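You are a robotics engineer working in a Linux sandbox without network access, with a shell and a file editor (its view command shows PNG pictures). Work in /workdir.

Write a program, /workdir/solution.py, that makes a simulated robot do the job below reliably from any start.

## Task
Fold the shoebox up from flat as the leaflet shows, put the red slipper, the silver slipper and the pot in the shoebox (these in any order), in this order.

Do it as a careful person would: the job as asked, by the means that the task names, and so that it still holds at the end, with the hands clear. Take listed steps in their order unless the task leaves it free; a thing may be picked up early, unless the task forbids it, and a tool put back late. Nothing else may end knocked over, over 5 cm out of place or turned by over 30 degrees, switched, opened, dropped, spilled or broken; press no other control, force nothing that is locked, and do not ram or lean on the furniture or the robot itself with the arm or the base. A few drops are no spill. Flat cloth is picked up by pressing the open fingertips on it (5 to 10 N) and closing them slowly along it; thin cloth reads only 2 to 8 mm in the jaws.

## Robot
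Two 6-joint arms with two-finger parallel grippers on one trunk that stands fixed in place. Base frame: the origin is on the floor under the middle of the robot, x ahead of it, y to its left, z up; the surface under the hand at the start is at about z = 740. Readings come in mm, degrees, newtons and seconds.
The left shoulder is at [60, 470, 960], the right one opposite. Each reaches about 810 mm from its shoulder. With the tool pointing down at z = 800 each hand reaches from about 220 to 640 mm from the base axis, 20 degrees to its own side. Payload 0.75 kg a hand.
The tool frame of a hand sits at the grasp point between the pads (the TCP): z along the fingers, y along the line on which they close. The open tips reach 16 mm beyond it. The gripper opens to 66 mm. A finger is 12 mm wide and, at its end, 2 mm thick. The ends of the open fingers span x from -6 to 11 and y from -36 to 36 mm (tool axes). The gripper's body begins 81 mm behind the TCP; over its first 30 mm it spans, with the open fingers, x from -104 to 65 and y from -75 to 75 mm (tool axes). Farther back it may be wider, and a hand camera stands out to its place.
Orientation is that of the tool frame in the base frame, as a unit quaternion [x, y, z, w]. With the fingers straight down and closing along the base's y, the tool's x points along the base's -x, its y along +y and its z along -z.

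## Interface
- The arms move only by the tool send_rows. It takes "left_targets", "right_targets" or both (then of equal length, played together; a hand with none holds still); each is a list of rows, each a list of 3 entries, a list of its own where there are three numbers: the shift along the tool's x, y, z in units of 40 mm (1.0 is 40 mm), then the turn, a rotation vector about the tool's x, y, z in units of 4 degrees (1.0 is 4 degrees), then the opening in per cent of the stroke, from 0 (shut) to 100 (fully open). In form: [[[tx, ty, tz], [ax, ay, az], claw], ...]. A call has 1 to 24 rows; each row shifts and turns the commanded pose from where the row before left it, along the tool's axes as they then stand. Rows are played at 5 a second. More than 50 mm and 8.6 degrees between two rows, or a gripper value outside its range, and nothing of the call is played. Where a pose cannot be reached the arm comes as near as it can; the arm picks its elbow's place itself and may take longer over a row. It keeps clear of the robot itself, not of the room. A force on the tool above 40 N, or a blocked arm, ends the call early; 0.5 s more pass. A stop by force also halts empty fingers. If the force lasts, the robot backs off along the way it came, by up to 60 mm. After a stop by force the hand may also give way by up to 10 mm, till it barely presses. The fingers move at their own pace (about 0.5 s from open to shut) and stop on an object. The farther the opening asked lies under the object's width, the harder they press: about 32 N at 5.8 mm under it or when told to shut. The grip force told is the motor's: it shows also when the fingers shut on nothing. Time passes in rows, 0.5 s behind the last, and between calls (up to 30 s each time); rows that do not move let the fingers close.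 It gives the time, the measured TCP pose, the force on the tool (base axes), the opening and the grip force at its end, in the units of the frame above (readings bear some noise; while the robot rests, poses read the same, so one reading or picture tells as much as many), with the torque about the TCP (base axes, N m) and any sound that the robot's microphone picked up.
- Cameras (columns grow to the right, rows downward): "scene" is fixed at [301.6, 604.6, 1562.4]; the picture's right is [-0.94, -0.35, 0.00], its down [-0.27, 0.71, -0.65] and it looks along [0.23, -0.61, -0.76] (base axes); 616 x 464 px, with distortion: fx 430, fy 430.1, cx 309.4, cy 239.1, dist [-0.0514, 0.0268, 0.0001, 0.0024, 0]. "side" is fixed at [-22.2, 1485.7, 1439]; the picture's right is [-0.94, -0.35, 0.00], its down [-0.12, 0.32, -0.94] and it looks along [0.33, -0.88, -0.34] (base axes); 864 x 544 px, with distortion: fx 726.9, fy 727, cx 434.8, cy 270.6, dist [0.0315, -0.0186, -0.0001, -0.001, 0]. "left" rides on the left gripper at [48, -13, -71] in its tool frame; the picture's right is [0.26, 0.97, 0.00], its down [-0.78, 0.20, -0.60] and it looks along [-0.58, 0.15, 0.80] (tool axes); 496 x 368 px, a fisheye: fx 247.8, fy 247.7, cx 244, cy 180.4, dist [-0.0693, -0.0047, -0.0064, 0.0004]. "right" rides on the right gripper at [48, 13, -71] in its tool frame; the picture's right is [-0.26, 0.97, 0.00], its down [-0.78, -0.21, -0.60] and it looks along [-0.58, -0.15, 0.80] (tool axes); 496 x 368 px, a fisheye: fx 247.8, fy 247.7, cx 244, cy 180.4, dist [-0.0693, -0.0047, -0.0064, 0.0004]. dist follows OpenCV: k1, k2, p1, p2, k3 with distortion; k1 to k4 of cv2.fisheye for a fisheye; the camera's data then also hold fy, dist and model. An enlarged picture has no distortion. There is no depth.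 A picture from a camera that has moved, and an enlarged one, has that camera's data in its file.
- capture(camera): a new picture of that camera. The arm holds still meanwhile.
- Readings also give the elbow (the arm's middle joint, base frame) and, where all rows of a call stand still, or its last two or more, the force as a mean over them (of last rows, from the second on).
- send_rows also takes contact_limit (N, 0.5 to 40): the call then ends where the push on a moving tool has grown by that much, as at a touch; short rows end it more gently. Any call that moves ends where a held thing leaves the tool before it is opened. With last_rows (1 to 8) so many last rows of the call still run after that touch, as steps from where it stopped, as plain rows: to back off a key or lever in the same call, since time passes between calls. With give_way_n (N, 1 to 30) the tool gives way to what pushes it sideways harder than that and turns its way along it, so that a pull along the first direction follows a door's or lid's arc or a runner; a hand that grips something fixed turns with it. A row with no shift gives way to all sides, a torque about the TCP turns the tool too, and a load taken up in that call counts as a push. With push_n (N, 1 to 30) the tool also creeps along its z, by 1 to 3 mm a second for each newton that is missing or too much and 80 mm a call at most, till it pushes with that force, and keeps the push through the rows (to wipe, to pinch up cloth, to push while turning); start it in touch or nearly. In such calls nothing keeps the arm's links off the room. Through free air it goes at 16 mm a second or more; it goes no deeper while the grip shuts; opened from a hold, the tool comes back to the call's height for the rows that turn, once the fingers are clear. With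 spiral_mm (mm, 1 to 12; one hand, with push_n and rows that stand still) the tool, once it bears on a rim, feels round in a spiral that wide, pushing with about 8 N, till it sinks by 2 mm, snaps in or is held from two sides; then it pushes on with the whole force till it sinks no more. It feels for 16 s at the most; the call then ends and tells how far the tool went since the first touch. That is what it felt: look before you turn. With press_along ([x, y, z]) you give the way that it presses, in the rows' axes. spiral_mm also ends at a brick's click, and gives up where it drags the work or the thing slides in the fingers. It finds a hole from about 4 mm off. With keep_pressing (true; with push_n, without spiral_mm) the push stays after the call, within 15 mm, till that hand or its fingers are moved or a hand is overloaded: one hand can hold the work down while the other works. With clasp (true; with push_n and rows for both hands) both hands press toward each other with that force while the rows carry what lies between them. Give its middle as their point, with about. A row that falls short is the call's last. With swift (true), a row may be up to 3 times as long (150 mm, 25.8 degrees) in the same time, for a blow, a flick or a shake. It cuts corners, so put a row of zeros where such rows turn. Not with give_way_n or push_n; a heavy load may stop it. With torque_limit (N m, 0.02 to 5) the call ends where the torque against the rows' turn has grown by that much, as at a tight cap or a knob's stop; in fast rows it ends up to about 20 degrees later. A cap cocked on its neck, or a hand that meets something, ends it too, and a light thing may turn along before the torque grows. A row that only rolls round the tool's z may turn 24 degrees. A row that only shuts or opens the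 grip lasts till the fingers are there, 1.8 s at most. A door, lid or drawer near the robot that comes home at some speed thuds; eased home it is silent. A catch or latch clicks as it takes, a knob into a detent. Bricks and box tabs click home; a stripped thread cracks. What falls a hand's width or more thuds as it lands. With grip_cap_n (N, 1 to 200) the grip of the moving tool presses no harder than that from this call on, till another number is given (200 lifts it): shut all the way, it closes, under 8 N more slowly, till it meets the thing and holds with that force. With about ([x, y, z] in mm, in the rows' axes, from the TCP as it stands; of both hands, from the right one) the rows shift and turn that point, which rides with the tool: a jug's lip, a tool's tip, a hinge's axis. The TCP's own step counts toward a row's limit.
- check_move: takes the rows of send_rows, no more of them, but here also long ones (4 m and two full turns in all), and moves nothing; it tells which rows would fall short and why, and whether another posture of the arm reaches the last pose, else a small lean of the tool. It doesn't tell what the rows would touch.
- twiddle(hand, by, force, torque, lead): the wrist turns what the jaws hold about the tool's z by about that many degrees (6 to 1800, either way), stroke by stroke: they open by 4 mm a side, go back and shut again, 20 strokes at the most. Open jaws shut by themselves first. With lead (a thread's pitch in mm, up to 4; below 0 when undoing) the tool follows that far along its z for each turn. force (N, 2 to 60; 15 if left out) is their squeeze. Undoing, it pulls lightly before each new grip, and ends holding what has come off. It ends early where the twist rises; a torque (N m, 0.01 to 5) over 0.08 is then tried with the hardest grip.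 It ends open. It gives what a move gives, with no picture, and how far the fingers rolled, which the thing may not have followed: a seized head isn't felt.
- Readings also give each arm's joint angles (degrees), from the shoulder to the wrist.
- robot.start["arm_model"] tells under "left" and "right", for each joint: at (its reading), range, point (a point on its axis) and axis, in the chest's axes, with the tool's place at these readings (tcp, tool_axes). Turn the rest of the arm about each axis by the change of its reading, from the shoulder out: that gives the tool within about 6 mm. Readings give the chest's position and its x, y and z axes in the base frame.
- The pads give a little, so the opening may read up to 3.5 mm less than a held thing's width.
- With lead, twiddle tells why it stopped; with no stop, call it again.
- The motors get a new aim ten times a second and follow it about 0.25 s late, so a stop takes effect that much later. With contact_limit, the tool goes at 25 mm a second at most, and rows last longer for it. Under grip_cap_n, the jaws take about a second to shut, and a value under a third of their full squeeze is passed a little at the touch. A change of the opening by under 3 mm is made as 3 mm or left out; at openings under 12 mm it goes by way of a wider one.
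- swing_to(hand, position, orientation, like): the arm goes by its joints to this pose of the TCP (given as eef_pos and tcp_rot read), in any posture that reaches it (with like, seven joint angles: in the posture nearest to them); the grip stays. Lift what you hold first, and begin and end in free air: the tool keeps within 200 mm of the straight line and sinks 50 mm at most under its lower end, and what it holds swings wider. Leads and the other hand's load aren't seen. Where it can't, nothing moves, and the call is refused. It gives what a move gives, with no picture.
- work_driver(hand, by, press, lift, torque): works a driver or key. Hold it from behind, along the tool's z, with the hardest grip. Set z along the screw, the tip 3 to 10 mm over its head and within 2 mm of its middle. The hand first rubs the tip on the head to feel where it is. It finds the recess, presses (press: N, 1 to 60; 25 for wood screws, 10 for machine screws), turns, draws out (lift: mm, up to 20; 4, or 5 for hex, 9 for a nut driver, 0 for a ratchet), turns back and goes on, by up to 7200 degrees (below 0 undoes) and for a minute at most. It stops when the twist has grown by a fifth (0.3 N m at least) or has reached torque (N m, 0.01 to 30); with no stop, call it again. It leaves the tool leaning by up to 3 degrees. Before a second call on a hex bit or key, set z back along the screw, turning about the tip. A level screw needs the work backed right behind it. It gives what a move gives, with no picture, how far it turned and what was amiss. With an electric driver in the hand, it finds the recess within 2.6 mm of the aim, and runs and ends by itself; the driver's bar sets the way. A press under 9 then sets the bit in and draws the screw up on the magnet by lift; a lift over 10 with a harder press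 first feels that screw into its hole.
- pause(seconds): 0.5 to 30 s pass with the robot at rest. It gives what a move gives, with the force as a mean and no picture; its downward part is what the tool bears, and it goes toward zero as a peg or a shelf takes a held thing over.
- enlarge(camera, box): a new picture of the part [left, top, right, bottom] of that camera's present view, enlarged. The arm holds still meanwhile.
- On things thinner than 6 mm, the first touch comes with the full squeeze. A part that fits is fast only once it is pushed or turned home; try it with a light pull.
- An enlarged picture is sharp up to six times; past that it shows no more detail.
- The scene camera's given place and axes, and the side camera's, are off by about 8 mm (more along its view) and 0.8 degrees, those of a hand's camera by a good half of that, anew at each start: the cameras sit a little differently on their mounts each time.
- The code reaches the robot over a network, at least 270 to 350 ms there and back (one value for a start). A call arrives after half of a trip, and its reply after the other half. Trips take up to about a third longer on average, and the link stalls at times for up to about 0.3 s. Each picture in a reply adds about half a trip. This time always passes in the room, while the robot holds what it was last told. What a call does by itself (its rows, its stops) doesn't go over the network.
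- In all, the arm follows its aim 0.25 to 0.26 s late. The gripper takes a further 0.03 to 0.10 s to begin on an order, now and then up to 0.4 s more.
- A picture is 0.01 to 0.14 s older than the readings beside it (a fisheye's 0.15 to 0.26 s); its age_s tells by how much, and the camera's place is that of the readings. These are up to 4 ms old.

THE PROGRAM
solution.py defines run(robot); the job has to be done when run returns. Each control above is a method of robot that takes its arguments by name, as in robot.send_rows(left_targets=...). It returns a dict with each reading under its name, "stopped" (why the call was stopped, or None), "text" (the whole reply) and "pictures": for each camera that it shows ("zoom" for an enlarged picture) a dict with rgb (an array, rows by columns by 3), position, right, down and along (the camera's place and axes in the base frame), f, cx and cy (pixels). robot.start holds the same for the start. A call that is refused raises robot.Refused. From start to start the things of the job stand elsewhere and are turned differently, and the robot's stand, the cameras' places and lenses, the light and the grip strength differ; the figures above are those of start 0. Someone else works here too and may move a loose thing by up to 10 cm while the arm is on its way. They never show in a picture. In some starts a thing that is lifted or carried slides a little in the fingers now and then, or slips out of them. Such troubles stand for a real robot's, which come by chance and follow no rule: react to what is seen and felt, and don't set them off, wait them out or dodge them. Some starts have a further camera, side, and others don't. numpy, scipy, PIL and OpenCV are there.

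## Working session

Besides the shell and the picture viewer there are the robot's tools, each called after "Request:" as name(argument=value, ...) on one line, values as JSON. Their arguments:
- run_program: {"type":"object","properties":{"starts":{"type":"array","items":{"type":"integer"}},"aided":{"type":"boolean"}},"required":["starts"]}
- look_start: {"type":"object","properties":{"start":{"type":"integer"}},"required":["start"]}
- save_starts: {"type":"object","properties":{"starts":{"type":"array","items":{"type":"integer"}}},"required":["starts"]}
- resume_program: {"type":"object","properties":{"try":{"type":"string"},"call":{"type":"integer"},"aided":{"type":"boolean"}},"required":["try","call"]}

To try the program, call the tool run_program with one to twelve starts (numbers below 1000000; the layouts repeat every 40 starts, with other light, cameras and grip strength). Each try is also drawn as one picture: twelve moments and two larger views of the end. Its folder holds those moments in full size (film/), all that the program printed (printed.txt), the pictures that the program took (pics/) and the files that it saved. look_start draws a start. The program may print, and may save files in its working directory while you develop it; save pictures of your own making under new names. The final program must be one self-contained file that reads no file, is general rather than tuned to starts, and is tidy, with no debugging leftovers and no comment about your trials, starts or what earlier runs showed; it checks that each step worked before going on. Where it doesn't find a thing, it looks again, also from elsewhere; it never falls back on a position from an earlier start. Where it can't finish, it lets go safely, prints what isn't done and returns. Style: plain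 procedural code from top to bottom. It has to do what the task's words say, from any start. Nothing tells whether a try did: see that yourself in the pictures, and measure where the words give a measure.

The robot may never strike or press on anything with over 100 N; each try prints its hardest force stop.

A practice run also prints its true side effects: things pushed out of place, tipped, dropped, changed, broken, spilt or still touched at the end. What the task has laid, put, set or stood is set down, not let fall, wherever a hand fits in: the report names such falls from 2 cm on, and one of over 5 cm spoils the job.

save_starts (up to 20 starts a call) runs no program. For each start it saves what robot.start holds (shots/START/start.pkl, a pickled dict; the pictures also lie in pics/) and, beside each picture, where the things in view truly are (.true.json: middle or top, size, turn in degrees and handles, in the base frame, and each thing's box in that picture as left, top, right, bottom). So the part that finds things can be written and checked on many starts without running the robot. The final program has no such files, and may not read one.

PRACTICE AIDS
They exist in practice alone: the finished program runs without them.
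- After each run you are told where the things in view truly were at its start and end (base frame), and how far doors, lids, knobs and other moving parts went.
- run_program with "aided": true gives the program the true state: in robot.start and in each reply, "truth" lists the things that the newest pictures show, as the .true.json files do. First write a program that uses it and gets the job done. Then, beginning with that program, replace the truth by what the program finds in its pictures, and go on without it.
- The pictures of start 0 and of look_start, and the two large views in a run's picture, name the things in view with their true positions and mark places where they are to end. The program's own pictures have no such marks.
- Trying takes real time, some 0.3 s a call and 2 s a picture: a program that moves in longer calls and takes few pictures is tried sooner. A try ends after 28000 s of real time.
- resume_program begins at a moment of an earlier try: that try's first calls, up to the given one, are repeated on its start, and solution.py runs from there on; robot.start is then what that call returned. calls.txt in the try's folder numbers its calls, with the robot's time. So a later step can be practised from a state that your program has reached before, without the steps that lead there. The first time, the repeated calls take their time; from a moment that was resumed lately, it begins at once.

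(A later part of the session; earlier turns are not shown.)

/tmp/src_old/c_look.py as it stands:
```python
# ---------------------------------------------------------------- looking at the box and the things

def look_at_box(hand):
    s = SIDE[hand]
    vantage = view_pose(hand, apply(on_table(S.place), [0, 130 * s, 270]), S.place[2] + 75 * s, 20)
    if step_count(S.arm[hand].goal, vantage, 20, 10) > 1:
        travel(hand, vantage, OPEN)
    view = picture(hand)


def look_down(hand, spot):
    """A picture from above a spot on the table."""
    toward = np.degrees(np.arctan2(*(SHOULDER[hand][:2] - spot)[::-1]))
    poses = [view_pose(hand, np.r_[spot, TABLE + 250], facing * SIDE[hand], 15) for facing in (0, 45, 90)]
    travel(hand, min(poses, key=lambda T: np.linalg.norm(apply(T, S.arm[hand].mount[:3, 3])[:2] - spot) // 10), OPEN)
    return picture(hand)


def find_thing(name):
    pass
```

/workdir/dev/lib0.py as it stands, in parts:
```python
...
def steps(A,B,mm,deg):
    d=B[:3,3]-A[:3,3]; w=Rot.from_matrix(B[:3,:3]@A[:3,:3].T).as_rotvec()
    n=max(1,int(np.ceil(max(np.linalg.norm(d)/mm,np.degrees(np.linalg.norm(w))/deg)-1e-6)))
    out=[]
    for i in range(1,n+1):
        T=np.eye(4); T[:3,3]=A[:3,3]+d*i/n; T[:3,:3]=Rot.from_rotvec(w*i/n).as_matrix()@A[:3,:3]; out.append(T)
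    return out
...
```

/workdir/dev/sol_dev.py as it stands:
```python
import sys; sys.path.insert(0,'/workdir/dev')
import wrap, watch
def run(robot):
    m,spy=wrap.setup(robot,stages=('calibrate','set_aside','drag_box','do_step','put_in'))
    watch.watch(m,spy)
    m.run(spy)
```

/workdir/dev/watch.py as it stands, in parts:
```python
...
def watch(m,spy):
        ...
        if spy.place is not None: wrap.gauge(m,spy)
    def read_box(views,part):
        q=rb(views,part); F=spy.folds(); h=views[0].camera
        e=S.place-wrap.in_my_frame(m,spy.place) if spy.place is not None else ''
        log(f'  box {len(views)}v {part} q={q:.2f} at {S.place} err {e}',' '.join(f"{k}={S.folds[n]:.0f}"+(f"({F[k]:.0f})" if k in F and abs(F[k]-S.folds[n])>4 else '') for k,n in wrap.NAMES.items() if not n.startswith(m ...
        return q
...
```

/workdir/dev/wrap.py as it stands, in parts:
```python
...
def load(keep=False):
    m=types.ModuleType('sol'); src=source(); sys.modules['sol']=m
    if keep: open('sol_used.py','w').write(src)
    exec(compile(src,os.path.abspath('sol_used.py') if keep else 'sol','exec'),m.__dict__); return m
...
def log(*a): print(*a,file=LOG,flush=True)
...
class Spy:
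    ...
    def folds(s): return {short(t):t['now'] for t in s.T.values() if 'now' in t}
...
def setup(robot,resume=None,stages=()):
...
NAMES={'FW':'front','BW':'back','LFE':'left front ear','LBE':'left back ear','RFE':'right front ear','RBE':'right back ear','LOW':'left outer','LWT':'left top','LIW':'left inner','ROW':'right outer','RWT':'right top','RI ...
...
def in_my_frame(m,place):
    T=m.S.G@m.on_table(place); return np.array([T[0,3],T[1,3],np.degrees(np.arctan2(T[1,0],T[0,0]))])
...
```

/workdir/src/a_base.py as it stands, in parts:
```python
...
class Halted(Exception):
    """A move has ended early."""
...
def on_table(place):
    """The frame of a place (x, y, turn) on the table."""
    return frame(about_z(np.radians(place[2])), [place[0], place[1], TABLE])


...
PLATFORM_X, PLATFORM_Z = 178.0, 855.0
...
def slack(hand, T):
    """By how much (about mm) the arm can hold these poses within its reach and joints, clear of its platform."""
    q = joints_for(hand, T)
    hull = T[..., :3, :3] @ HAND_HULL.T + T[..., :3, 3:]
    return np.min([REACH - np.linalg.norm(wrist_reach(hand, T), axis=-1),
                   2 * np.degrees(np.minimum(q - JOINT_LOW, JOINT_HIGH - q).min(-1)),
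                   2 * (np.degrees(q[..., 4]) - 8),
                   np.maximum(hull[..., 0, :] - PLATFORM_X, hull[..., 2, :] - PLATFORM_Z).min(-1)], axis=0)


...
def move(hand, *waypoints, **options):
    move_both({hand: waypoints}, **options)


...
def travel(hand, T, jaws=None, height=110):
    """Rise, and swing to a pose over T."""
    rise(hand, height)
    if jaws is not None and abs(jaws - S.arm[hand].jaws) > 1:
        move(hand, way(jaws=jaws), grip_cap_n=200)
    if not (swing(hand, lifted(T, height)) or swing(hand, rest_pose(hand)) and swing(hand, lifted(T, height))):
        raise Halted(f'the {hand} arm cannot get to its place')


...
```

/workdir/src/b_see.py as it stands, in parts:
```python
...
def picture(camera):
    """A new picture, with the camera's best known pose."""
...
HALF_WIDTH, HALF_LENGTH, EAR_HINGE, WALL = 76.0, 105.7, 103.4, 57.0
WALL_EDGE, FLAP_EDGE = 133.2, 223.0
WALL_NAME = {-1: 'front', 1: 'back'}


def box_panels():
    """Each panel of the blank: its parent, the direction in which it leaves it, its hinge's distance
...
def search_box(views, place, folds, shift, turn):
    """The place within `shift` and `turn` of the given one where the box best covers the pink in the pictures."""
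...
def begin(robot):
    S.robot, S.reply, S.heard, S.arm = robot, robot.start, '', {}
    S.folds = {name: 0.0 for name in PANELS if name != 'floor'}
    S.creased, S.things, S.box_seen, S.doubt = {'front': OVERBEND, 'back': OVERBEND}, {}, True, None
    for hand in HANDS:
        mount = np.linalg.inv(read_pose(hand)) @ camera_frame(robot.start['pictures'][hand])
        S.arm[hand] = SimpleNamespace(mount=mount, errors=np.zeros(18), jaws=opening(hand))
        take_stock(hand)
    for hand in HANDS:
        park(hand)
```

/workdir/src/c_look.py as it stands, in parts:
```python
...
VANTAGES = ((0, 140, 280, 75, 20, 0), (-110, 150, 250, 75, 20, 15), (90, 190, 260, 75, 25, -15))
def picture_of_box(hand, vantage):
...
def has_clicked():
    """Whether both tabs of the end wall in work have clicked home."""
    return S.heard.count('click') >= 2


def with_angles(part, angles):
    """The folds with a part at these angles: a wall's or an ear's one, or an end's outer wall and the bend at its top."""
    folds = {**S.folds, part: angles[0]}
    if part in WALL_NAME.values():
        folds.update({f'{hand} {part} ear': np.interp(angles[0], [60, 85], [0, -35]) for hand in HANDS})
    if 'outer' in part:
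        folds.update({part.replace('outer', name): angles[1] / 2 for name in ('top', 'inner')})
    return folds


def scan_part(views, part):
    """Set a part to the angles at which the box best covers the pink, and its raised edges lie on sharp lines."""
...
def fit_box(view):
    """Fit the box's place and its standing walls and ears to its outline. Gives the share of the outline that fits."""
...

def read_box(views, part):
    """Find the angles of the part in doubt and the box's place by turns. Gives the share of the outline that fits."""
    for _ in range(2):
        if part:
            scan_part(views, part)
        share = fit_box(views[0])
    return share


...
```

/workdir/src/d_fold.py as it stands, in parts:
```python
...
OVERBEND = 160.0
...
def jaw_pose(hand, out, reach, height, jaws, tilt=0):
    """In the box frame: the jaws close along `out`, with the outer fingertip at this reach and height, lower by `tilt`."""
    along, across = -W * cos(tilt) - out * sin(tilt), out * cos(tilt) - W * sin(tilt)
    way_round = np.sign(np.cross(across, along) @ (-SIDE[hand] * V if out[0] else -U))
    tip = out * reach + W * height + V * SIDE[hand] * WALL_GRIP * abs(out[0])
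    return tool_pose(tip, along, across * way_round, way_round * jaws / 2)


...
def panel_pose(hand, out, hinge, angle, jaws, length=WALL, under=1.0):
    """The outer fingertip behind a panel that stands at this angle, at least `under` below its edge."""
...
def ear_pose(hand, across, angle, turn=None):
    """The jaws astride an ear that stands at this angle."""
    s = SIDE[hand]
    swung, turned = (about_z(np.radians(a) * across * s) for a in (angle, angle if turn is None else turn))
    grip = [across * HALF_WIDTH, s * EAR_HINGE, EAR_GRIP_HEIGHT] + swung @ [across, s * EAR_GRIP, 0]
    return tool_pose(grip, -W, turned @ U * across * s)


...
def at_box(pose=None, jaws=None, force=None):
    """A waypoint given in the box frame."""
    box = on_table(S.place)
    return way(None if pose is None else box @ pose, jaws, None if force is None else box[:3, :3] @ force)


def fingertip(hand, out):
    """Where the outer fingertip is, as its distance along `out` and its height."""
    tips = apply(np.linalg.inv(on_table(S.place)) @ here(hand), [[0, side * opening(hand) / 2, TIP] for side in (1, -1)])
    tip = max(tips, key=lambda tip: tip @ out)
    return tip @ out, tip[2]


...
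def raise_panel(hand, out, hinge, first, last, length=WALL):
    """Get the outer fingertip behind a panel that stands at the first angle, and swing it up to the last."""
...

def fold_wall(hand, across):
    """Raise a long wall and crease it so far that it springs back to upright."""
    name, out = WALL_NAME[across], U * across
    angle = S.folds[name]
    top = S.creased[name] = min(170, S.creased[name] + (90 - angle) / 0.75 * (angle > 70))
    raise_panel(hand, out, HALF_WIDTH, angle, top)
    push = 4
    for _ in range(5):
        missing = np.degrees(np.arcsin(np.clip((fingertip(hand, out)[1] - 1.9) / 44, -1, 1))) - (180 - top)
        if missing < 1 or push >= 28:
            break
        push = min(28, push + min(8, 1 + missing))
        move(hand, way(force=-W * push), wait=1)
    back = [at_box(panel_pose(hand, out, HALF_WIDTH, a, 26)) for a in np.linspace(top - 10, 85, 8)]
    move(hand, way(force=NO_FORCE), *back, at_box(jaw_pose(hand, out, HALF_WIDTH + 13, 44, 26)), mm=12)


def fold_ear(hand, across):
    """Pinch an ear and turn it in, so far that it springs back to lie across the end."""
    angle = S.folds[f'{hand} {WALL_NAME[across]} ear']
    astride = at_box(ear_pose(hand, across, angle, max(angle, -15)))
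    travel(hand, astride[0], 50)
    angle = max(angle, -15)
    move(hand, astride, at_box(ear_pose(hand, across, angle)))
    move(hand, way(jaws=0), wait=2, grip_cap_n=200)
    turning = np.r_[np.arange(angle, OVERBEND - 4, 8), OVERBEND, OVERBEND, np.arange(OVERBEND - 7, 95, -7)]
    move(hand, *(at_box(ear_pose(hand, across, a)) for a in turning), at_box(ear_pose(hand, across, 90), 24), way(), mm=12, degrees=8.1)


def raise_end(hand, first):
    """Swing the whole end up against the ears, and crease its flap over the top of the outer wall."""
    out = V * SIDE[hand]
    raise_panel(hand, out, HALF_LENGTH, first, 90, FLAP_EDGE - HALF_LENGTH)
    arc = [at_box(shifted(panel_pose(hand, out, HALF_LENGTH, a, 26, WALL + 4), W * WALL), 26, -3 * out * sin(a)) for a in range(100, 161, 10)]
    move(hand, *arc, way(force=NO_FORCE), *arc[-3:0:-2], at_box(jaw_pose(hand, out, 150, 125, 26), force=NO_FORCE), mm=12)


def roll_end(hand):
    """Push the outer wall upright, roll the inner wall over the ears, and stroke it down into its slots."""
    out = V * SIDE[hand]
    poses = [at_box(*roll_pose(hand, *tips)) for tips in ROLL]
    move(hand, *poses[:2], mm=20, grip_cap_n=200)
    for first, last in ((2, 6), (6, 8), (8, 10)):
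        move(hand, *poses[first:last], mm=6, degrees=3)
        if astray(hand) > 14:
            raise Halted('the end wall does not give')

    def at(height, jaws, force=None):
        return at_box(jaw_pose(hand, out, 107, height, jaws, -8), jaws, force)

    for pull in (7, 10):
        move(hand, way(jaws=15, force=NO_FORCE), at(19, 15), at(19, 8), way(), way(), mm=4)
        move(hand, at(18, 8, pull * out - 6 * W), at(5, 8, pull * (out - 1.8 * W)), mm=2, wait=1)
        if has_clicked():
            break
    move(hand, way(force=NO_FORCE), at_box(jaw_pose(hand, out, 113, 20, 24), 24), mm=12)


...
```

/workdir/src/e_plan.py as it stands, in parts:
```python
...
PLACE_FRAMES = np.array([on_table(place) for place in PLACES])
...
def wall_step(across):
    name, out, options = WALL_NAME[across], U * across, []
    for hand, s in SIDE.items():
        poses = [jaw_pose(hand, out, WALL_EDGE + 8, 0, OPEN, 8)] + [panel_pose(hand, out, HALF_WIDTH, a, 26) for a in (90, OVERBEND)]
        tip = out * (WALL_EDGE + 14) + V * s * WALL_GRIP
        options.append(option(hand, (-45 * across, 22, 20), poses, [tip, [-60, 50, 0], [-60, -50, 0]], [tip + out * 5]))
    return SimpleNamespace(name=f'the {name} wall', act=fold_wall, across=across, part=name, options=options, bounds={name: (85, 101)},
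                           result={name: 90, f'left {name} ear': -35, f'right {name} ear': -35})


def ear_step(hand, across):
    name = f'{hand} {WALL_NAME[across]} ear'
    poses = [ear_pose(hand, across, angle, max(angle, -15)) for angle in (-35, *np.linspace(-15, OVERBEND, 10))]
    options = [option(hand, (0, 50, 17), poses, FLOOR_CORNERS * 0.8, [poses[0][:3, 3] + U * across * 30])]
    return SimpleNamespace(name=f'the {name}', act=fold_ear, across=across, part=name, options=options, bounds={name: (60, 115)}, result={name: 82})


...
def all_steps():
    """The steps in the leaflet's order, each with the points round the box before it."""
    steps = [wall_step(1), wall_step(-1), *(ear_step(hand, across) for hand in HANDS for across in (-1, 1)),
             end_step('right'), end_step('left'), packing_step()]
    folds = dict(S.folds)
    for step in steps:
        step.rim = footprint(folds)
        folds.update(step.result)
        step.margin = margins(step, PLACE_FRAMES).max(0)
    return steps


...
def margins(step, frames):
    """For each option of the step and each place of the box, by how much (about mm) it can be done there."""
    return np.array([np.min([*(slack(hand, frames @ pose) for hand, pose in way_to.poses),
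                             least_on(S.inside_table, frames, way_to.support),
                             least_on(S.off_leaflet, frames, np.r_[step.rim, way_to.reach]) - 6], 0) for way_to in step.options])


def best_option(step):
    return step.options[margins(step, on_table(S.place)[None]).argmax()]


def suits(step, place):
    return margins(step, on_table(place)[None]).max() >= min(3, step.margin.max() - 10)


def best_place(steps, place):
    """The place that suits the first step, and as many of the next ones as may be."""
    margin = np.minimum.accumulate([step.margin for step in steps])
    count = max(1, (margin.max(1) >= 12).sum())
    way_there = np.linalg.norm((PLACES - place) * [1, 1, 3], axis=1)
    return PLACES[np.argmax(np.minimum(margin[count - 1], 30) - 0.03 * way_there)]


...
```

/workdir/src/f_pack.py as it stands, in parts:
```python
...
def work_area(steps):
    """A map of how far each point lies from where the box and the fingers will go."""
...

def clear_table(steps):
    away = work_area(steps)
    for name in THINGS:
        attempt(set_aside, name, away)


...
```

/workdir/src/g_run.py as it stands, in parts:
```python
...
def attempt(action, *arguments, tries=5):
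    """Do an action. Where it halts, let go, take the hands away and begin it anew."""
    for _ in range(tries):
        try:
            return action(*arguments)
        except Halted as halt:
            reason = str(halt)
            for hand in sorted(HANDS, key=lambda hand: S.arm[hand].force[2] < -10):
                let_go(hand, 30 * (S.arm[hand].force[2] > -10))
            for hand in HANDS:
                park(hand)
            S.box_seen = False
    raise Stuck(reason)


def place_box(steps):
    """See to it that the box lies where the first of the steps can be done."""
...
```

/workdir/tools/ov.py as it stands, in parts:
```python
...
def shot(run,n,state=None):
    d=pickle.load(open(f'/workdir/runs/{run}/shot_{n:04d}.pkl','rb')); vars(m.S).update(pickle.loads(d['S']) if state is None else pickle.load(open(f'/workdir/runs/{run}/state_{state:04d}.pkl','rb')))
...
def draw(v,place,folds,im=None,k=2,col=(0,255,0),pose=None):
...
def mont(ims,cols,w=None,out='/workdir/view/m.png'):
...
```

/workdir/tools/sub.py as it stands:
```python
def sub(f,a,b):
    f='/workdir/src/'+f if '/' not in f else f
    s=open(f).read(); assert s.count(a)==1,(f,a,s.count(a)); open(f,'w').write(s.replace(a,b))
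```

```bash
cd /workdir; cat > solution.py <<'EOF'
import sys; sys.path.insert(0,'/workdir/dev')
import wrap, watch, numpy as np
from wrap import log
def run(robot):
    m,spy=wrap.setup(robot,resume=('044_start46',144),stages=('calibrate','set_aside','drag_box','do_step','put_in'))
    watch.watch(m,spy); S=m.S; S.reply=robot.start
    saved=S.folds; S.folds={k:0. for k in saved}; steps=m.all_steps(); S.folds=saved
    plans=[['hold'],['long'],['short','short'],['far']]
    def fold_ear(hand,across):
        from sol import travel,move,way,at_box,ear_pose,WALL_NAME
        angle = S.folds[f'{hand} {WALL_NAME[across]} ear']
        astride = at_box(ear_pose(hand, across, angle, max(angle, -15)))
        travel(hand, astride[0], 50)
        angle = max(angle, -15)
        move(hand, astride, at_box(ear_pose(hand, across, angle)))
        move(hand, way(jaws=0), wait=2, grip_cap_n=200)
        def go(angles,**k): move(hand, *(at_box(ear_pose(hand, across, a)) for a in angles), mm=12, degrees=8.1,**k)
        go(np.r_[np.arange(angle,156,8),160],wait=1)
        for p in plans.pop(0) if plans else []:
            log('   try',p)
            if p=='hold': spy.pause(seconds=8)
            if p=='long': go(np.r_[np.arange(153,85,-7),np.arange(90,156,8),160],wait=1)
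            if p=='short': go(np.r_[np.arange(153,125,-7),np.arange(134,156,8),160],wait=1)
            if p=='far': go([164,168],wait=1)
        move(hand, *(at_box(ear_pose(hand, across, a)) for a in np.arange(153,95,-7)), at_box(ear_pose(hand, across, 90), 24), way(), mm=12, degrees=8.1)
    for s in steps:
        if 'ear' in s.name: s.act=fold_ear
    for k in range(2,7): m.attempt(m.do_step,steps[k:],tries=1)
EOF
```

```text
(no output)
```

Request:
resume_program(try="044_start46", call=144, aided=true)

```text
start 46: the program ran to its end; ended at 542 s after 110 calls; force stops 0; side effects: shoebox is still touched; picture: runs/046_start46/film.png
truly, at the start (base frame, mm): shoebox middle [429.0, -33.0, 741.0], turned -78.0 degrees; red slipper middle [361.0, 340.0, 758.0], turned -59.0 degrees; shoebox inside top [433.0, -32.0, 742.0], turned -78.0 degrees; silver slipper middle [346.0, -316.0, 758.0], turned 115.0 degrees; pot middle [558.0, -292.0, 759.0], turned -90.0 degrees; shoebox left front ear middle [299.0, 80.0, 741.0], turned to 0.0 degrees (shut 90.0, open 0.0); shoebox left outer wall middle [401.0, 98.0, 741.0], turned to 0.0 degrees (shut 90.0, open 0.0); shoebox left wall top middle [394.0, 128.0, 741.0], turned to 0.0 degrees (shut 90.0, open 0.0); shoebox left inner wall middle [388.0, 158.0, 741.0], turned to 0.0 degrees (shut 90.0, open 0.0); shoebox right front ear middle [356.0, -189.0, 741.0], turned to 0.0 degrees (shut 90.0, open 0.0); shoebox front wall middle [326.0, -55.0, 741.0], turned to 0.0 degrees (shut 90.0, open 0.0); shoebox right wall top middle [463.0, -195.0, 741.0], turned to 0.0 degrees (shut 90.0, open 0.0); shoebox right inner wall middle [469.0, -225.0, 741.0], turned to 0.0 degrees (shut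 90.0, open 0.0); shoebox left back ear middle [501.0, 123.0, 741.0], turned to 0.0 degrees (shut 90.0, open 0.0); shoebox right outer wall middle [457.0, -165.0, 741.0], turned to 0.0 degrees (shut 90.0, open 0.0); shoebox back wall middle [531.0, -12.0, 741.0], turned to 0.0 degrees (shut 90.0, open 0.0)
truly, at the end (base frame, mm): shoebox middle [378.0, -14.0, 741.0], turned -86.0 degrees; red slipper middle [361.0, 340.0, 758.0], turned -59.0 degrees; shoebox inside top [382.0, -14.0, 742.0], turned -86.0 degrees; silver slipper middle [340.0, -377.0, 758.0], turned 115.0 degrees; pot middle [558.0, -292.0, 759.0], turned -90.0 degrees; shoebox left front ear middle [328.0, 83.0, 769.0], turned to 94.8 degrees (shut 90.0, open 0.0); shoebox left back ear middle [412.0, 92.0, 769.0], turned to 89.6 degrees (shut 90.0, open 0.0); shoebox left outer wall middle [368.0, 120.0, 741.0], turned to 0.4 degrees (shut 90.0, open 0.0); shoebox front wall middle [301.0, -20.0, 770.0], turned to 88.9 degrees (shut 90.0, open 0.0); shoebox back wall middle [454.0, -9.0, 770.0], turned to 88.6 degrees (shut 90.0, open 0.0); shoebox left wall top middle [366.0, 151.0, 741.0], turned to 0.6 degrees (shut 90.0, open 0.0); shoebox left inner wall middle [363.0, 181.0, 742.0], turned to -0.1 degrees (shut 90.0, open 0.0); shoebox right wall top middle [385.0, -118.0, 798.0], turned to 88.0 degrees (shut 90.0, open 0.0); shoebox right inner wall middle [385.0, -115.0, 770.0], turned to 91.2 degrees (shut 90.0, open 0.0); shoebox right outer wall middle [385.0, -120.0, 770.0], turned to 89.5 degrees (shut 90.0, open 0.0); shoebox right front ear middle [343.0, -121.0, 769.0], turned to 89.6 degrees (shut 90.0, open 0.0)
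truly, parts that move: shoebox left front ear turns from 90 (shut) to 0 (open) degrees: 0 at the start, -69.5 to 159.8 on the way, 94.8 at the end; shoebox left outer wall turns from 90 (shut) to 0 (open) degrees: 0 at the start, -0.1 to 0.4 on the way, 0.4 at the end; shoebox left wall top turns from 90 (shut) to 0 (open) degrees: 0 at the start, 0 to 1.1 on the way, 0.6 at the end; shoebox left inner wall turns from 90 (shut) to 0 (open) degrees: 0 at the start, -0.1 to 0 on the way, -0.1 at the end; shoebox right front ear turns from 90 (shut) to 0 (open) degrees: 0 at the start, -69.5 to 159.1 on the way, 89.6 at the end; shoebox front wall turns from 90 (shut) to 0 (open) degrees: 0 at the start, 0 to 161.9 on the way, 88.9 at the end; shoebox right wall top turns from 90 (shut) to 0 (open) degrees: 0 at the start, 0 to 101.2 on the way, 88 at the end; shoebox right inner wall turns from 90 (shut) to 0 (open) degrees: 0 at the start, 0 to 105.4 on the way, 91.2 at the end
```

```bash
cd /workdir; grep -E 'try|go:|fold_ear|pause|paus|^<|roll_end|raise_end|raise_panel:11|^#[0-9]+ [0-9]+s  ' runs/046_start46/log.txt | grep -E 'E=|try|click|W=' | sed -E 's/ +/ /g' | cut -c1-140
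```

```text
 try hold
#156 321s do_step:1505 paus [406_-47_-17.4] FW=88 LFE=160 
< do_step @161 -> None est [402.9 -42.8 -17.1] [406 -47 -17.4] FW=88 BW=87 LFE=95 LBE=-34 RFE=-34 RBE=-34 LWT=1
< drag_box @171 -> None est [360. -10. 10.] [378 -12 3.8] FW=88 BW=87 LFE=95 LBE=-34 RFE=-34 RBE=-34 LWT=1 RWT=1
 try long
< do_step @193 -> None est [372.8 -7.6 4.4] [378 -12 4.0] FW=88 BW=88 LFE=95 LBE=90 RFE=-34 RBE=-34 LWT=1 RWT=1
 try short
 try short
< do_step @215 -> None est [373.8 -8.7 4.1] [378 -13 4.1] FW=89 BW=88 LFE=95 LBE=90 RFE=90 RBE=-34 LWT=1 RWT=1
 try far
< do_step @228 -> None est [374.2 -9.2 4.1] [378 -13 4.0] FW=89 BW=89 LFE=95 LBE=90 RFE=90 RBE=90 LWT=1 RWT=1
#239 503s raise_panel:1101 R[ 4 -54 -14] F[-7 -8 0] o65.9/1 [378_-13_4.2] ROW=40 RWT=11 RIW=10 
#240 506s raise_panel:1101 R[-1 0 -2] F[ -8 -10 1] o25.8/0 ROW=84 RWT=7 RIW=6 
#241 511s raise_end:1138 R[2 1 1] F[ 7 9 -1] o25.8/0 ROW=45 RWT=24 RIW=1 
#243 519s roll_end:1147 R[ 1 -2 -0] F[-6 -5 4] o55.7/0 ROW=90 RWT=71 RIW=10 
#244 521s roll_end:1147 R[-1 1 -1] F[-6 -6 2] o39.5/1 ROW=89 RWT=100 RIW=30 
#245 524s roll_end:1147 R[-0 1 -0] F[-6 -8 1] o22.6/0 RWT=101 RIW=62 
#246 526s roll_end:1155 R[ 0 2 -2] F[ 6 10 -6] o9.3/5 RFE=91 RBE=91 ROW=90 RWT=72 RIW=105 
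#247 529s roll_end:1156 R[-2 -1 -1] F[ 2 12 15] o8.9/4 RFE=90 RBE=90 RWT=86 RIW=94 
#248 531s roll_end:1155 R[ 0 0 -2] F[ 7 11 -5] o8.4/1 RWT=87 RIW=93 
#249 534s roll_end:1156 R[-3 -3 -2] F[-5 4 18] o9.5/4 [377_-14_4.1] RWT=88 RIW=92 click, click
#250 536s roll_end:1159 R[ 0 1 -0] F[ 6 8 -4] o23.9/0 [378_-14_4.1] RIW=91 
< do_step @254 -> None est [374. -10. 4.1] [378 -14 4.1] FW=89 BW=89 LFE=95 LBE=90 RFE=90 RBE=90 ROW=90 RWT=88 RIW=91
```

```bash
cd /workdir; cp dev/sol_dev.py solution.py; python3 - <<'EOF'
import sys; sys.path.insert(0,'tools')
from sub import sub
s=open('src/d_fold.py').read()
a=s.index('def fold_wall'); b=s.index('def raise_end')
s=s[:a]+'''def fold_wall(hand, across):
    """Raise a long wall and crease it so far that it springs back to upright."""
    out, push = U * across, 4
    raise_panel(hand, out, HALF_WIDTH, S.folds[WALL_NAME[across]], OVERBEND)
    for _ in range(4):
        missing = np.degrees(np.arcsin(np.clip((fingertip(hand, out)[1] - 1.9) / 44, -1, 1))) - (180 - OVERBEND)
        push = min(28, push + np.clip(missing + 1, 0, 8))
        move(hand, way(force=-W * push))
        if missing < 1:
            break
    back = [at_box(panel_pose(hand, out, HALF_WIDTH, a, 26)) for a in np.linspace(OVERBEND - 10, 85, 8)]
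    move(hand, way(force=NO_FORCE), *back, at_box(jaw_pose(hand, out, HALF_WIDTH + 13, 44, 26)), mm=12)


def fold_ear(hand, across):
    """Pinch an ear, turn it in and hold it there, so far and so long that it springs back to lie across the end."""
    angle = S.folds[f'{hand} {WALL_NAME[across]} ear']
    astride = at_box(ear_pose(hand, across, angle, max(angle, -15)))
    angle = max(angle, -15)
    travel(hand, astride[0], 50)
    move(hand, astride, at_box(ear_pose(hand, across, angle)))
    move(hand, way(jaws=0), wait=2, grip_cap_n=200)
    turning = [at_box(ear_pose(hand, across, a)) for a in (*np.arange(angle, OVERBEND - 4, 8), OVERBEND)]
    move(hand, *turning, mm=12, degrees=8.1, wait=10)
    back = [at_box(ear_pose(hand, across, a)) for a in np.arange(OVERBEND - 7, 100, -7)]
    move(hand, *back, at_box(ear_pose(hand, across, 94), 24), way(), mm=12, degrees=8.1)


'''+s[b:]
open('src/d_fold.py','w').write(s)
sub('d_fold.py',"""    for first, last in ((2, 6), (6, 8), (8, 10)):
        move(hand, *poses[first:last], mm=6, degrees=3)
""","""    for first, last, wait in ((2, 6, 0), (6, 8, 15), (8, 10, 0)):
        move(hand, *poses[first:last], mm=6, degrees=3, wait=wait)
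""")
sub('b_see.py',"""    S.creased, S.things, S.box_seen, S.doubt = {'front': OVERBEND, 'back': OVERBEND}, {}, True, None
""","""    S.things, S.box_seen, S.doubt, S.caution = {}, True, None, 0
""")
sub('e_plan.py',"""bounds={name: (85, 101)},
                           result={name: 90, f'left {name} ear': -35, f'right {name} ear': -35})""","""bounds={name: (84, 110)},
                           result={name: 90, f'left {name} ear': EAR_SPLAY, f'right {name} ear': EAR_SPLAY})""")
sub('e_plan.py',"for angle in (-35, *np","for angle in (EAR_SPLAY, *np")
sub('e_plan.py',"bounds={name: (60, 115)}, result={name: 82})","bounds={name: (84, 115)}, result={name: 90})")
sub('c_look.py',"[60, 85], [0, -35])","[60, 85], [0, EAR_SPLAY])")
sub('b_see.py',"WALL_NAME = {-1: 'front', 1: 'back'}\n","WALL_NAME = {-1: 'front', 1: 'back'}\n# Creasing a long wall bends its ears outward by about this angle.\nEAR_SPLAY = -38\n")
EOF
cat tools/ov.py tools/ds.py; ls runs/044_start44/shot_01[89]* runs/044_start44/shot_02[0-5]* | xargs -n1 basename | tr '\n' ' '
```

```text
import sys; sys.path.insert(0,'/workdir/dev')
import wrap,pickle,numpy as np,cv2,types
m=wrap.load()
class Fake:
    Refused=Exception
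    def __init__(s,pic,cam): s.pic=pic; s.cam=cam
    def capture(s,camera): return {'pictures':{camera:s.pic}}
def shot(run,n,state=None):
    d=pickle.load(open(f'/workdir/runs/{run}/shot_{n:04d}.pkl','rb')); vars(m.S).update(pickle.loads(d['S']) if state is None else pickle.load(open(f'/workdir/runs/{run}/state_{state:04d}.pkl','rb')))
    m.S.robot=Fake(d['pic'],d['camera']); v=m.picture(d['camera']); return v,d
def draw(v,place,folds,im=None,k=2,col=(0,255,0),pose=None):
    if im is None: im=cv2.resize(v.lens['rgb'][...,::-1].copy(),None,fx=k,fy=k,interpolation=cv2.INTER_CUBIC)
    pose=v.pose if pose is None else pose
    for name,T in m.faces(pose[:3,3],place,folds).items():
        o=m.PANELS[name].outline
        for a,b in zip(o,np.roll(o,-1,0)):
            p=m.pixels(v,m.apply(T,np.linspace(a,b,14)),pose); p=p[p[:,0]>-900]
            if len(p)>1: cv2.polylines(im,[np.round(((p+.5)*k-.5)*16).astype(np.int32)],False,col,1,cv2.LINE_AA,4)
    return im
def dot(im,v,P,k=2,col=(0,0,255),r=3):
    for p in m.pixels(v,np.atleast_2d(np.array(P,float))): cv2.circle(im,tuple(np.round((p+.5)*k-.5).astype(int)),r,col,1,cv2.LINE_AA)
def mont(ims,cols,w=None,out='/workdir/view/m.png'):
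    if w: ims=[cv2.resize(i,(w,int(i.shape[0]*w/i.shape[1])),interpolation=cv2.INTER_AREA) for i in ims]
    H=max(i.shape[0] for i in ims); Wd=max(i.shape[1] for i in ims); rows=-(-len(ims)//cols); M=np.zeros((rows*H,cols*Wd,3),np.uint8)
    for k,i in enumerate(ims): M[k//cols*H:k//cols*H+i.shape[0],k%cols*Wd:k%cols*Wd+i.shape[1]]=i
    cv2.imwrite(out,M)
"""dataset of hand-camera shots with truth in my frame"""
import sys; sys.path.insert(0,'/workdir/tools')
from ov import *
import glob,os,copy
CV={}
def runs(*pats): return [os.path.basename(p) for pat in pats for p in sorted(glob.glob(f'/workdir/runs/{pat}_start*'))]
def shots(run,tags=None):
    files=sorted(glob.glob(f'/workdir/runs/{run}/shot_*.pkl')); late=None; D=[]
    for f in files:
        d=pickle.load(open(f,'rb')); d['S']=pickle.loads(d['S']); D.append(d)
        if late is None and 'G' in d['S']: late=d['S']
    if late is None: return
    vars(m.S).clear(); vars(m.S).update(copy.deepcopy(late)); V=[]
    for d in D:
        if d['tag'].startswith('calibrate'): m.S.robot=Fake(d['pic'],d['camera']); V.append(m.picture(d['camera']))
    if V: m.mask_fingers(V); CV.update({h:m.S.arm[h].clear_view for h in m.HANDS})
    for d in D:
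        if d['camera']=='scene' or (tags and not d['tag'].startswith(tags)): continue
        st=d['S'] if 'G' in d['S'] else late
        if st is None: continue
        vars(m.S).clear(); vars(m.S).update(copy.deepcopy(st)); m.S.robot=Fake(d['pic'],d['camera']); v=m.picture(d['camera'])
        for h in CV: m.S.arm[h].clear_view=CV[h]
        sp=types.SimpleNamespace(T=d['T'])
        d['things']={n:wrap.true_thing(m,sp,n) for n in m.THINGS if n in d['T']}
        d['z']={n:d['T'][n]['centre'][2] for n in d['things']}
        d['myplace']=wrap.in_my_frame(m,d['place']); d['myfolds']={k:0. for k in m.PANELS if k!='floor'}|{wrap.NAMES[k]:x for k,x in d['folds'].items()}
        d['run']=run
        yield v,d
shot_0183.pkl shot_0185.pkl shot_0187.pkl shot_0189.pkl shot_0193.pkl shot_0195.pkl shot_0201.pkl shot_0202.pkl shot_0203.pkl shot_0204.pkl shot_0205.pkl shot_0207.pkl shot_0209.pkl shot_0216.pkl shot_0217.pkl shot_0218.pkl shot_0220.pkl shot_0224.pkl shot_0226.pkl shot_0232.pkl shot_0243.pkl shot_0245.pkl shot_0247.pkl shot_0249.pkl shot_0250.pkl shot_0251.pkl shot_0252.pkl shot_0253.pkl shot_0255.pkl shot_0257.pkl 
```

```bash
cd /workdir; cat > /tmp/t1.py <<'EOF'
import sys; sys.path.insert(0,'/workdir/tools')
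from ov import *
import time
S=m.S
def views(run,ns):
    V=[]
    for n in ns[::-1]:
        v,d=shot(run,n); v.lit=v.lit&(S.arm[v.camera].clear_view>0); V.insert(0,v)
    return V,d
def show(tag,q,d):
    F={wrap.NAMES[k]:x for k,x in d['folds'].items()}
    print(tag,f'q={q:.2f}',S.place-wrap.in_my_frame(m,d['place']),' '.join(f"{k}={S.folds[n]:.0f}({F.get(n,0):.0f})" for k,n in wrap.NAMES.items() if k in('FW','BW','LFE','LBE')))
if __name__=='__main__':
    V,d=views('044_start44',[183,185,187]); show('before',0,d); part='left front ear'
    show('1v',m.read_box(V[:1],part),d)
    for it in range(3):
        m.scan_part(V,part)
        for v in V[::-1]: q=m.fit_box(v); show('  k',q,d)
    tp=wrap.in_my_frame(m,d['place']); tf={k:0. for k in S.folds}|{wrap.NAMES[k]:x for k,x in d['folds'].items()}
    mont([draw(v,tp,tf,k=1) for v in V],3)
EOF
python3 /tmp/t1.py
```

```text
before q=0.00 [ 9.1  0.9 -6.4] FW=97(91) BW=85(86) LFE=-47(-24) LBE=-36(-34)
1v q=0.68 [ 2.3 -0.9  0.4] FW=109(91) BW=85(86) LFE=-8(-24) LBE=-36(-34)
  k q=0.73 [ 1.3 -0.4  0.7] FW=108(91) BW=84(86) LFE=-35(-24) LBE=-35(-34)
  k q=0.86 [ 0.2 -0.1 -0.2] FW=108(91) BW=84(86) LFE=-35(-24) LBE=-36(-34)
  k q=0.75 [ 1.4 -1.   0.2] FW=108(91) BW=85(86) LFE=-35(-24) LBE=-36(-34)
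  k q=0.74 [ 1.2 -0.4  0.7] FW=106(91) BW=84(86) LFE=-34(-24) LBE=-34(-34)
  k q=0.86 [ 0.2 -0.1 -0.2] FW=106(91) BW=84(86) LFE=-35(-24) LBE=-36(-34)
  k q=0.88 [ 1.4 -1.   0.2] FW=106(91) BW=85(86) LFE=-34(-24) LBE=-36(-34)
  k q=0.74 [ 1.  -0.4  0.6] FW=103(91) BW=84(86) LFE=-32(-24) LBE=-34(-34)
  k q=0.88 [ 0.2 -0.1 -0.2] FW=103(91) BW=84(86) LFE=-32(-24) LBE=-36(-34)
  k q=0.81 [ 1.4 -1.1  0.2] FW=101(91) BW=85(86) LFE=-32(-24) LBE=-36(-34)
```

View /workdir/view/m.png

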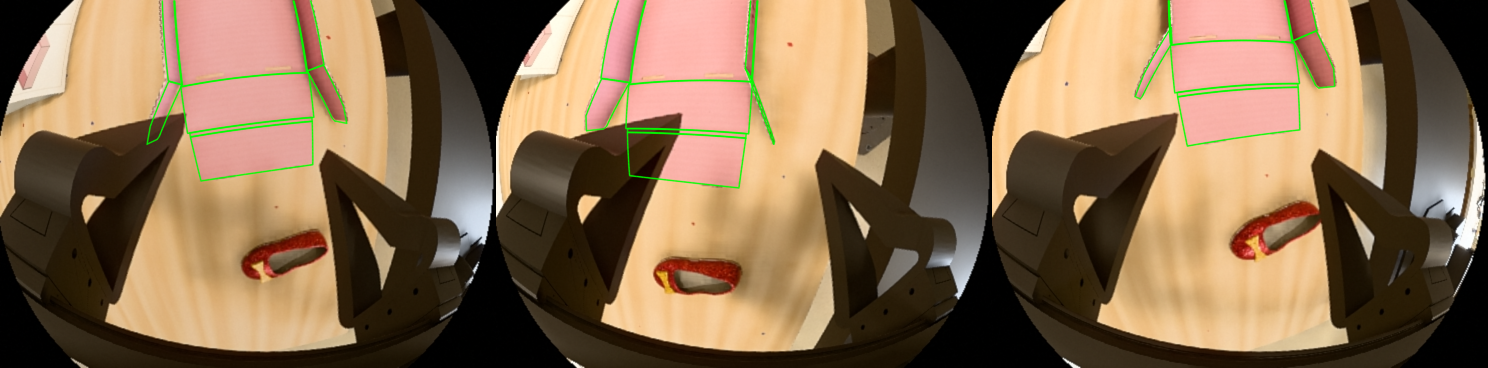

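```bash
cd /workdir; python3 - <<'EOF'
s=open('src/c_look.py').read()
a=s.index('def read_box')
s=s[:a]+'''def read_box(views, expected, part):
    """Find the angles of the part in doubt and the box's place by turns. Gives the share of the outline that fits."""
    upright = {wall: 90 for wall in WALL_NAME.values() if expected[wall] > 75}
    for _ in range(2):
        S.folds = {**expected, **upright}
        if part:
            scan_part(views, part)
        share = fit_box(views[0])
    return share


def look_at_box(hand):
    """Find where the box lies and how the part in doubt stands. If that is not as expected, look from two more sides."""
    part = S.doubt if S.doubt and not S.doubt.startswith(OTHER[hand]) else None
    expected = dict(S.folds)
    for shift, turn in ((0, 0) if part else (50, 12), (130, 30), (130, 30), (400, 60), (50, 12)):
        views, before = [picture_of_box(hand, VANTAGES[0])], S.place
        if shift:
            wider = [picture('scene'), picture_of_box(hand, VANTAGES[1])] if shift > 200 else []
            S.place = search_box(views + wider, S.place, expected, shift, turn)[0]
        share = read_box(views, expected, part)
        surprise = max(abs(S.folds[name] - expected[name]) for name in expected) > 15
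        if part and (share < 0.75 or surprise or 'outer' in part and not has_clicked()):
            share = read_box(views + [picture_of_box(hand, vantage) for vantage in VANTAGES[1:]], expected, part)
        if share > 0.65 and np.linalg.norm((S.place - before) * [1, 1, 3]) < 45:
            S.doubt, S.box_seen = None if part else S.doubt, True
            return
        if share < 0.4:
            S.place = before
    S.folds = expected
    raise Halted('the shoebox is not to be made out')
'''
open('src/c_look.py','w').write(s)
w=open('dev/watch.py').read()
w=w.replace("def read_box(views,part):\n        q=rb(views,part)","def read_box(views,expected,part):\n        q=rb(views,expected,part)")
open('dev/watch.py','w').write(w)
EOF
cat > /tmp/t2.py <<'EOF'
from t1 import *
V,d=views('044_start44',[183,185,187]); show('before',0,d); part='left front ear'; e=dict(S.folds)
show('1v',m.read_box(V[:1],e,part),d)
show('3v',m.read_box(V,e,part),d)
for n in (201,216,232,249):
    V,d=views('044_start44',[n]); e=dict(S.folds); show('before',0,d)
    S.place=m.search_box(V,S.place,e,50,12)[0]; show('search',0,d)
    show('1v',m.read_box(V[:1],e,None),d)
EOF
cd /tmp; python3 t2.py
```

```text
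before q=0.00 [ 9.1  0.9 -6.4] FW=97(91) BW=85(86) LFE=-47(-24) LBE=-36(-34)
1v q=0.42 [12.9  0.4 -0.3] FW=96(91) BW=97(86) LFE=-3(-24) LBE=-33(-34)
3v q=0.92 [ 1.9 -1.1  0.4] FW=90(91) BW=85(86) LFE=-25(-24) LBE=-36(-34)
before q=0.00 [ 1.5 -1.7  0.2] FW=109(91) BW=85(86) LFE=-35(-24) LBE=-36(-34)
search q=0.00 [-19.5   0.8  -5.8] FW=109(91) BW=85(86) LFE=-35(-24) LBE=-36(-34)
1v q=0.93 [ 0.4 -0.3 -0.1] FW=90(91) BW=85(86) LFE=-25(-24) LBE=-35(-34)
before q=0.00 [ 0.5 -2.   0.2] FW=109(91) BW=85(86) LFE=-35(-24) LBE=-36(-34)
search q=0.00 [-20.6   0.4  -5.8] FW=109(91) BW=85(86) LFE=-35(-24) LBE=-36(-34)
1v q=0.92 [-0.1 -0.2 -0.1] FW=90(91) BW=85(86) LFE=-25(-24) LBE=-35(-34)
before q=0.00 [-0.6  0.  -0.2] FW=109(91) BW=85(86) LFE=-35(-24) LBE=-36(-34)
search q=0.00 [-0.5  0.4 -0.2] FW=109(91) BW=85(86) LFE=-35(-24) LBE=-36(-34)
1v q=0.93 [ 0.  -0.4 -0.1] FW=90(91) BW=85(86) LFE=-25(-24) LBE=-35(-34)
before q=0.00 [ 0.   0.3 -0. ] FW=109(90) BW=85(85) LFE=83(80) LBE=-35(-33)
search q=0.00 [-18.5   4.   -6. ] FW=109(90) BW=85(85) LFE=83(80) LBE=-35(-33)
1v q=0.91 [0.3 0.  0.1] FW=89(90) BW=85(85) LFE=83(80) LBE=-35(-33)
```

```bash
cd /workdir; python3 - <<'EOF'
import sys; sys.path.insert(0,'tools')
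from sub import sub
sub('a_base.py',"""np.maximum(hull[..., 0, :] - PLATFORM_X, hull[..., 2, :] - PLATFORM_Z).min(-1)], axis=0)""","""np.maximum(hull[..., 0, :] - PLATFORM_X, hull[..., 2, :] - PLATFORM_Z).min(-1)], axis=0) - S.caution""")
sub('e_plan.py',"""        step.margin = margins(step, PLACE_FRAMES).max(0)
    return steps
""","""    return steps
""")
sub('e_plan.py',"""def best_option(step):""","""def survey(steps):
    for step in steps:
        step.margin = margins(step, PLACE_FRAMES).max(0)


def best_option(step):""")
sub('f_pack.py',"""def clear_table(steps):
    away = work_area(steps)""","""def clear_table(steps):
    survey(steps)
    away = work_area(steps)""")
sub('g_run.py',"""            reason = str(halt)
""","""            reason = str(halt)
            S.caution += 8 * ('out of reach' in reason)
""")
sub('g_run.py',"""    S.box_seen = False
    place_box([step])""","""    S.box_seen = False
    survey([step])
    place_box([step])""")
sub('a_base.py',"raise Halted(f'the {hand} arm cannot get to its place')","raise Halted(f'the place is out of reach for the {hand} arm')")
EOF
cat > /tmp/t3.py <<'EOF'
import sys; sys.path.insert(0,'/workdir/tools')
from ov import *
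import glob,time
S=m.S
def plan(run):
    f=sorted(glob.glob(f'/workdir/runs/{run}/state_*.pkl'))
    for x in f:
        st=pickle.load(open(x,'rb'))
        if 'off_leaflet' in st: break
    else: return
    vars(S).update(st); S.caution=0; t=time.time(); steps=m.all_steps(); m.survey(steps); t=time.time()-t
    p=S.place; out=''
    for k,s in enumerate(steps):
        if not m.suits(s,p): p=m.best_place(steps[k:],p); out+=f' >{p.astype(int)}'.replace('[ ','[')
        out+=f' {m.margins(s,m.on_table(p)[None]).max():.0f}/{s.margin.max():.0f}'
    print(run,f'{t:.1f}s',' '.join(out.split()))
for r in sorted(glob.glob('/workdir/runs/04[34]_start*'))+sorted(glob.glob('/workdir/runs/038_start*')): plan(r.split('/')[-1])
EOF
python3 /tmp/t3.py
```

```text
043_start13 1.4s >[370 -50 -20] 17/37 23/29 29/45 >[360 -10 10] 36/54 26/33 24/54 45/47 28/47 26/41
043_start2 1.3s 26/37 >[390 40 0] 13/36 21/36 19/54 8/45 >[350 0 0] 37/54 44/47 44/47 31/41
043_start24 1.3s >[390 -40 -20] 19/33 19/35 39/46 >[370 -10 10] 30/43 36/46 17/43 42/46 30/46 21/29
043_start8 1.4s >[390 -40 -20] 19/33 18/35 39/46 >[370 -10 10] 30/43 36/46 17/43 42/46 30/46 21/29
044_start2 1.4s 26/37 >[390 40 0] 13/36 21/36 19/54 8/45 >[350 0 0] 37/54 44/47 44/47 31/41
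044_start41 1.3s >[390 -40 -20] 19/37 19/38 31/45 >[360 -10 10] 36/52 26/46 24/52 45/47 28/47 26/37
044_start43 1.3s >[390 -40 -20] 19/35 19/35 39/46 >[360 -10 10] 36/43 26/46 24/43 38/47 28/47 19/29
044_start44 1.3s 14/37 >[410 30 0] 15/38 24/46 17/52 14/46 >[350 0 0] 37/52 44/47 44/47 31/37
044_start46 1.3s >[390 -40 -20] 19/35 19/35 39/46 >[360 -10 10] 36/43 26/46 24/43 40/47 28/47 21/29
044_start57 1.3s >[320 50 10] 29/33 >[360 -100 20] 11/11 >[330 0 -10] 18/22 20/53 >[340 -30 10] 22/26 23/54 42/47 24/47 20/41
038_start13 1.3s >[370 -50 -20] 17/37 23/29 29/45 >[360 -10 10] 36/54 26/33 24/54 45/47 28/47 26/41
038_start2 1.3s 26/37 >[390 40 0] 13/36 21/36 19/54 8/45 >[350 0 0] 37/54 44/47 44/47 31/41
038_start24 1.3s >[390 -40 -20] 19/33 16/35 39/46 >[370 -10 10] 30/43 36/46 17/43 41/46 30/46 21/29
038_start39 1.3s >[390 -40 -20] 19/37 19/38 39/46 >[360 -10 10] 36/53 26/46 24/53 45/47 28/47 26/39
```

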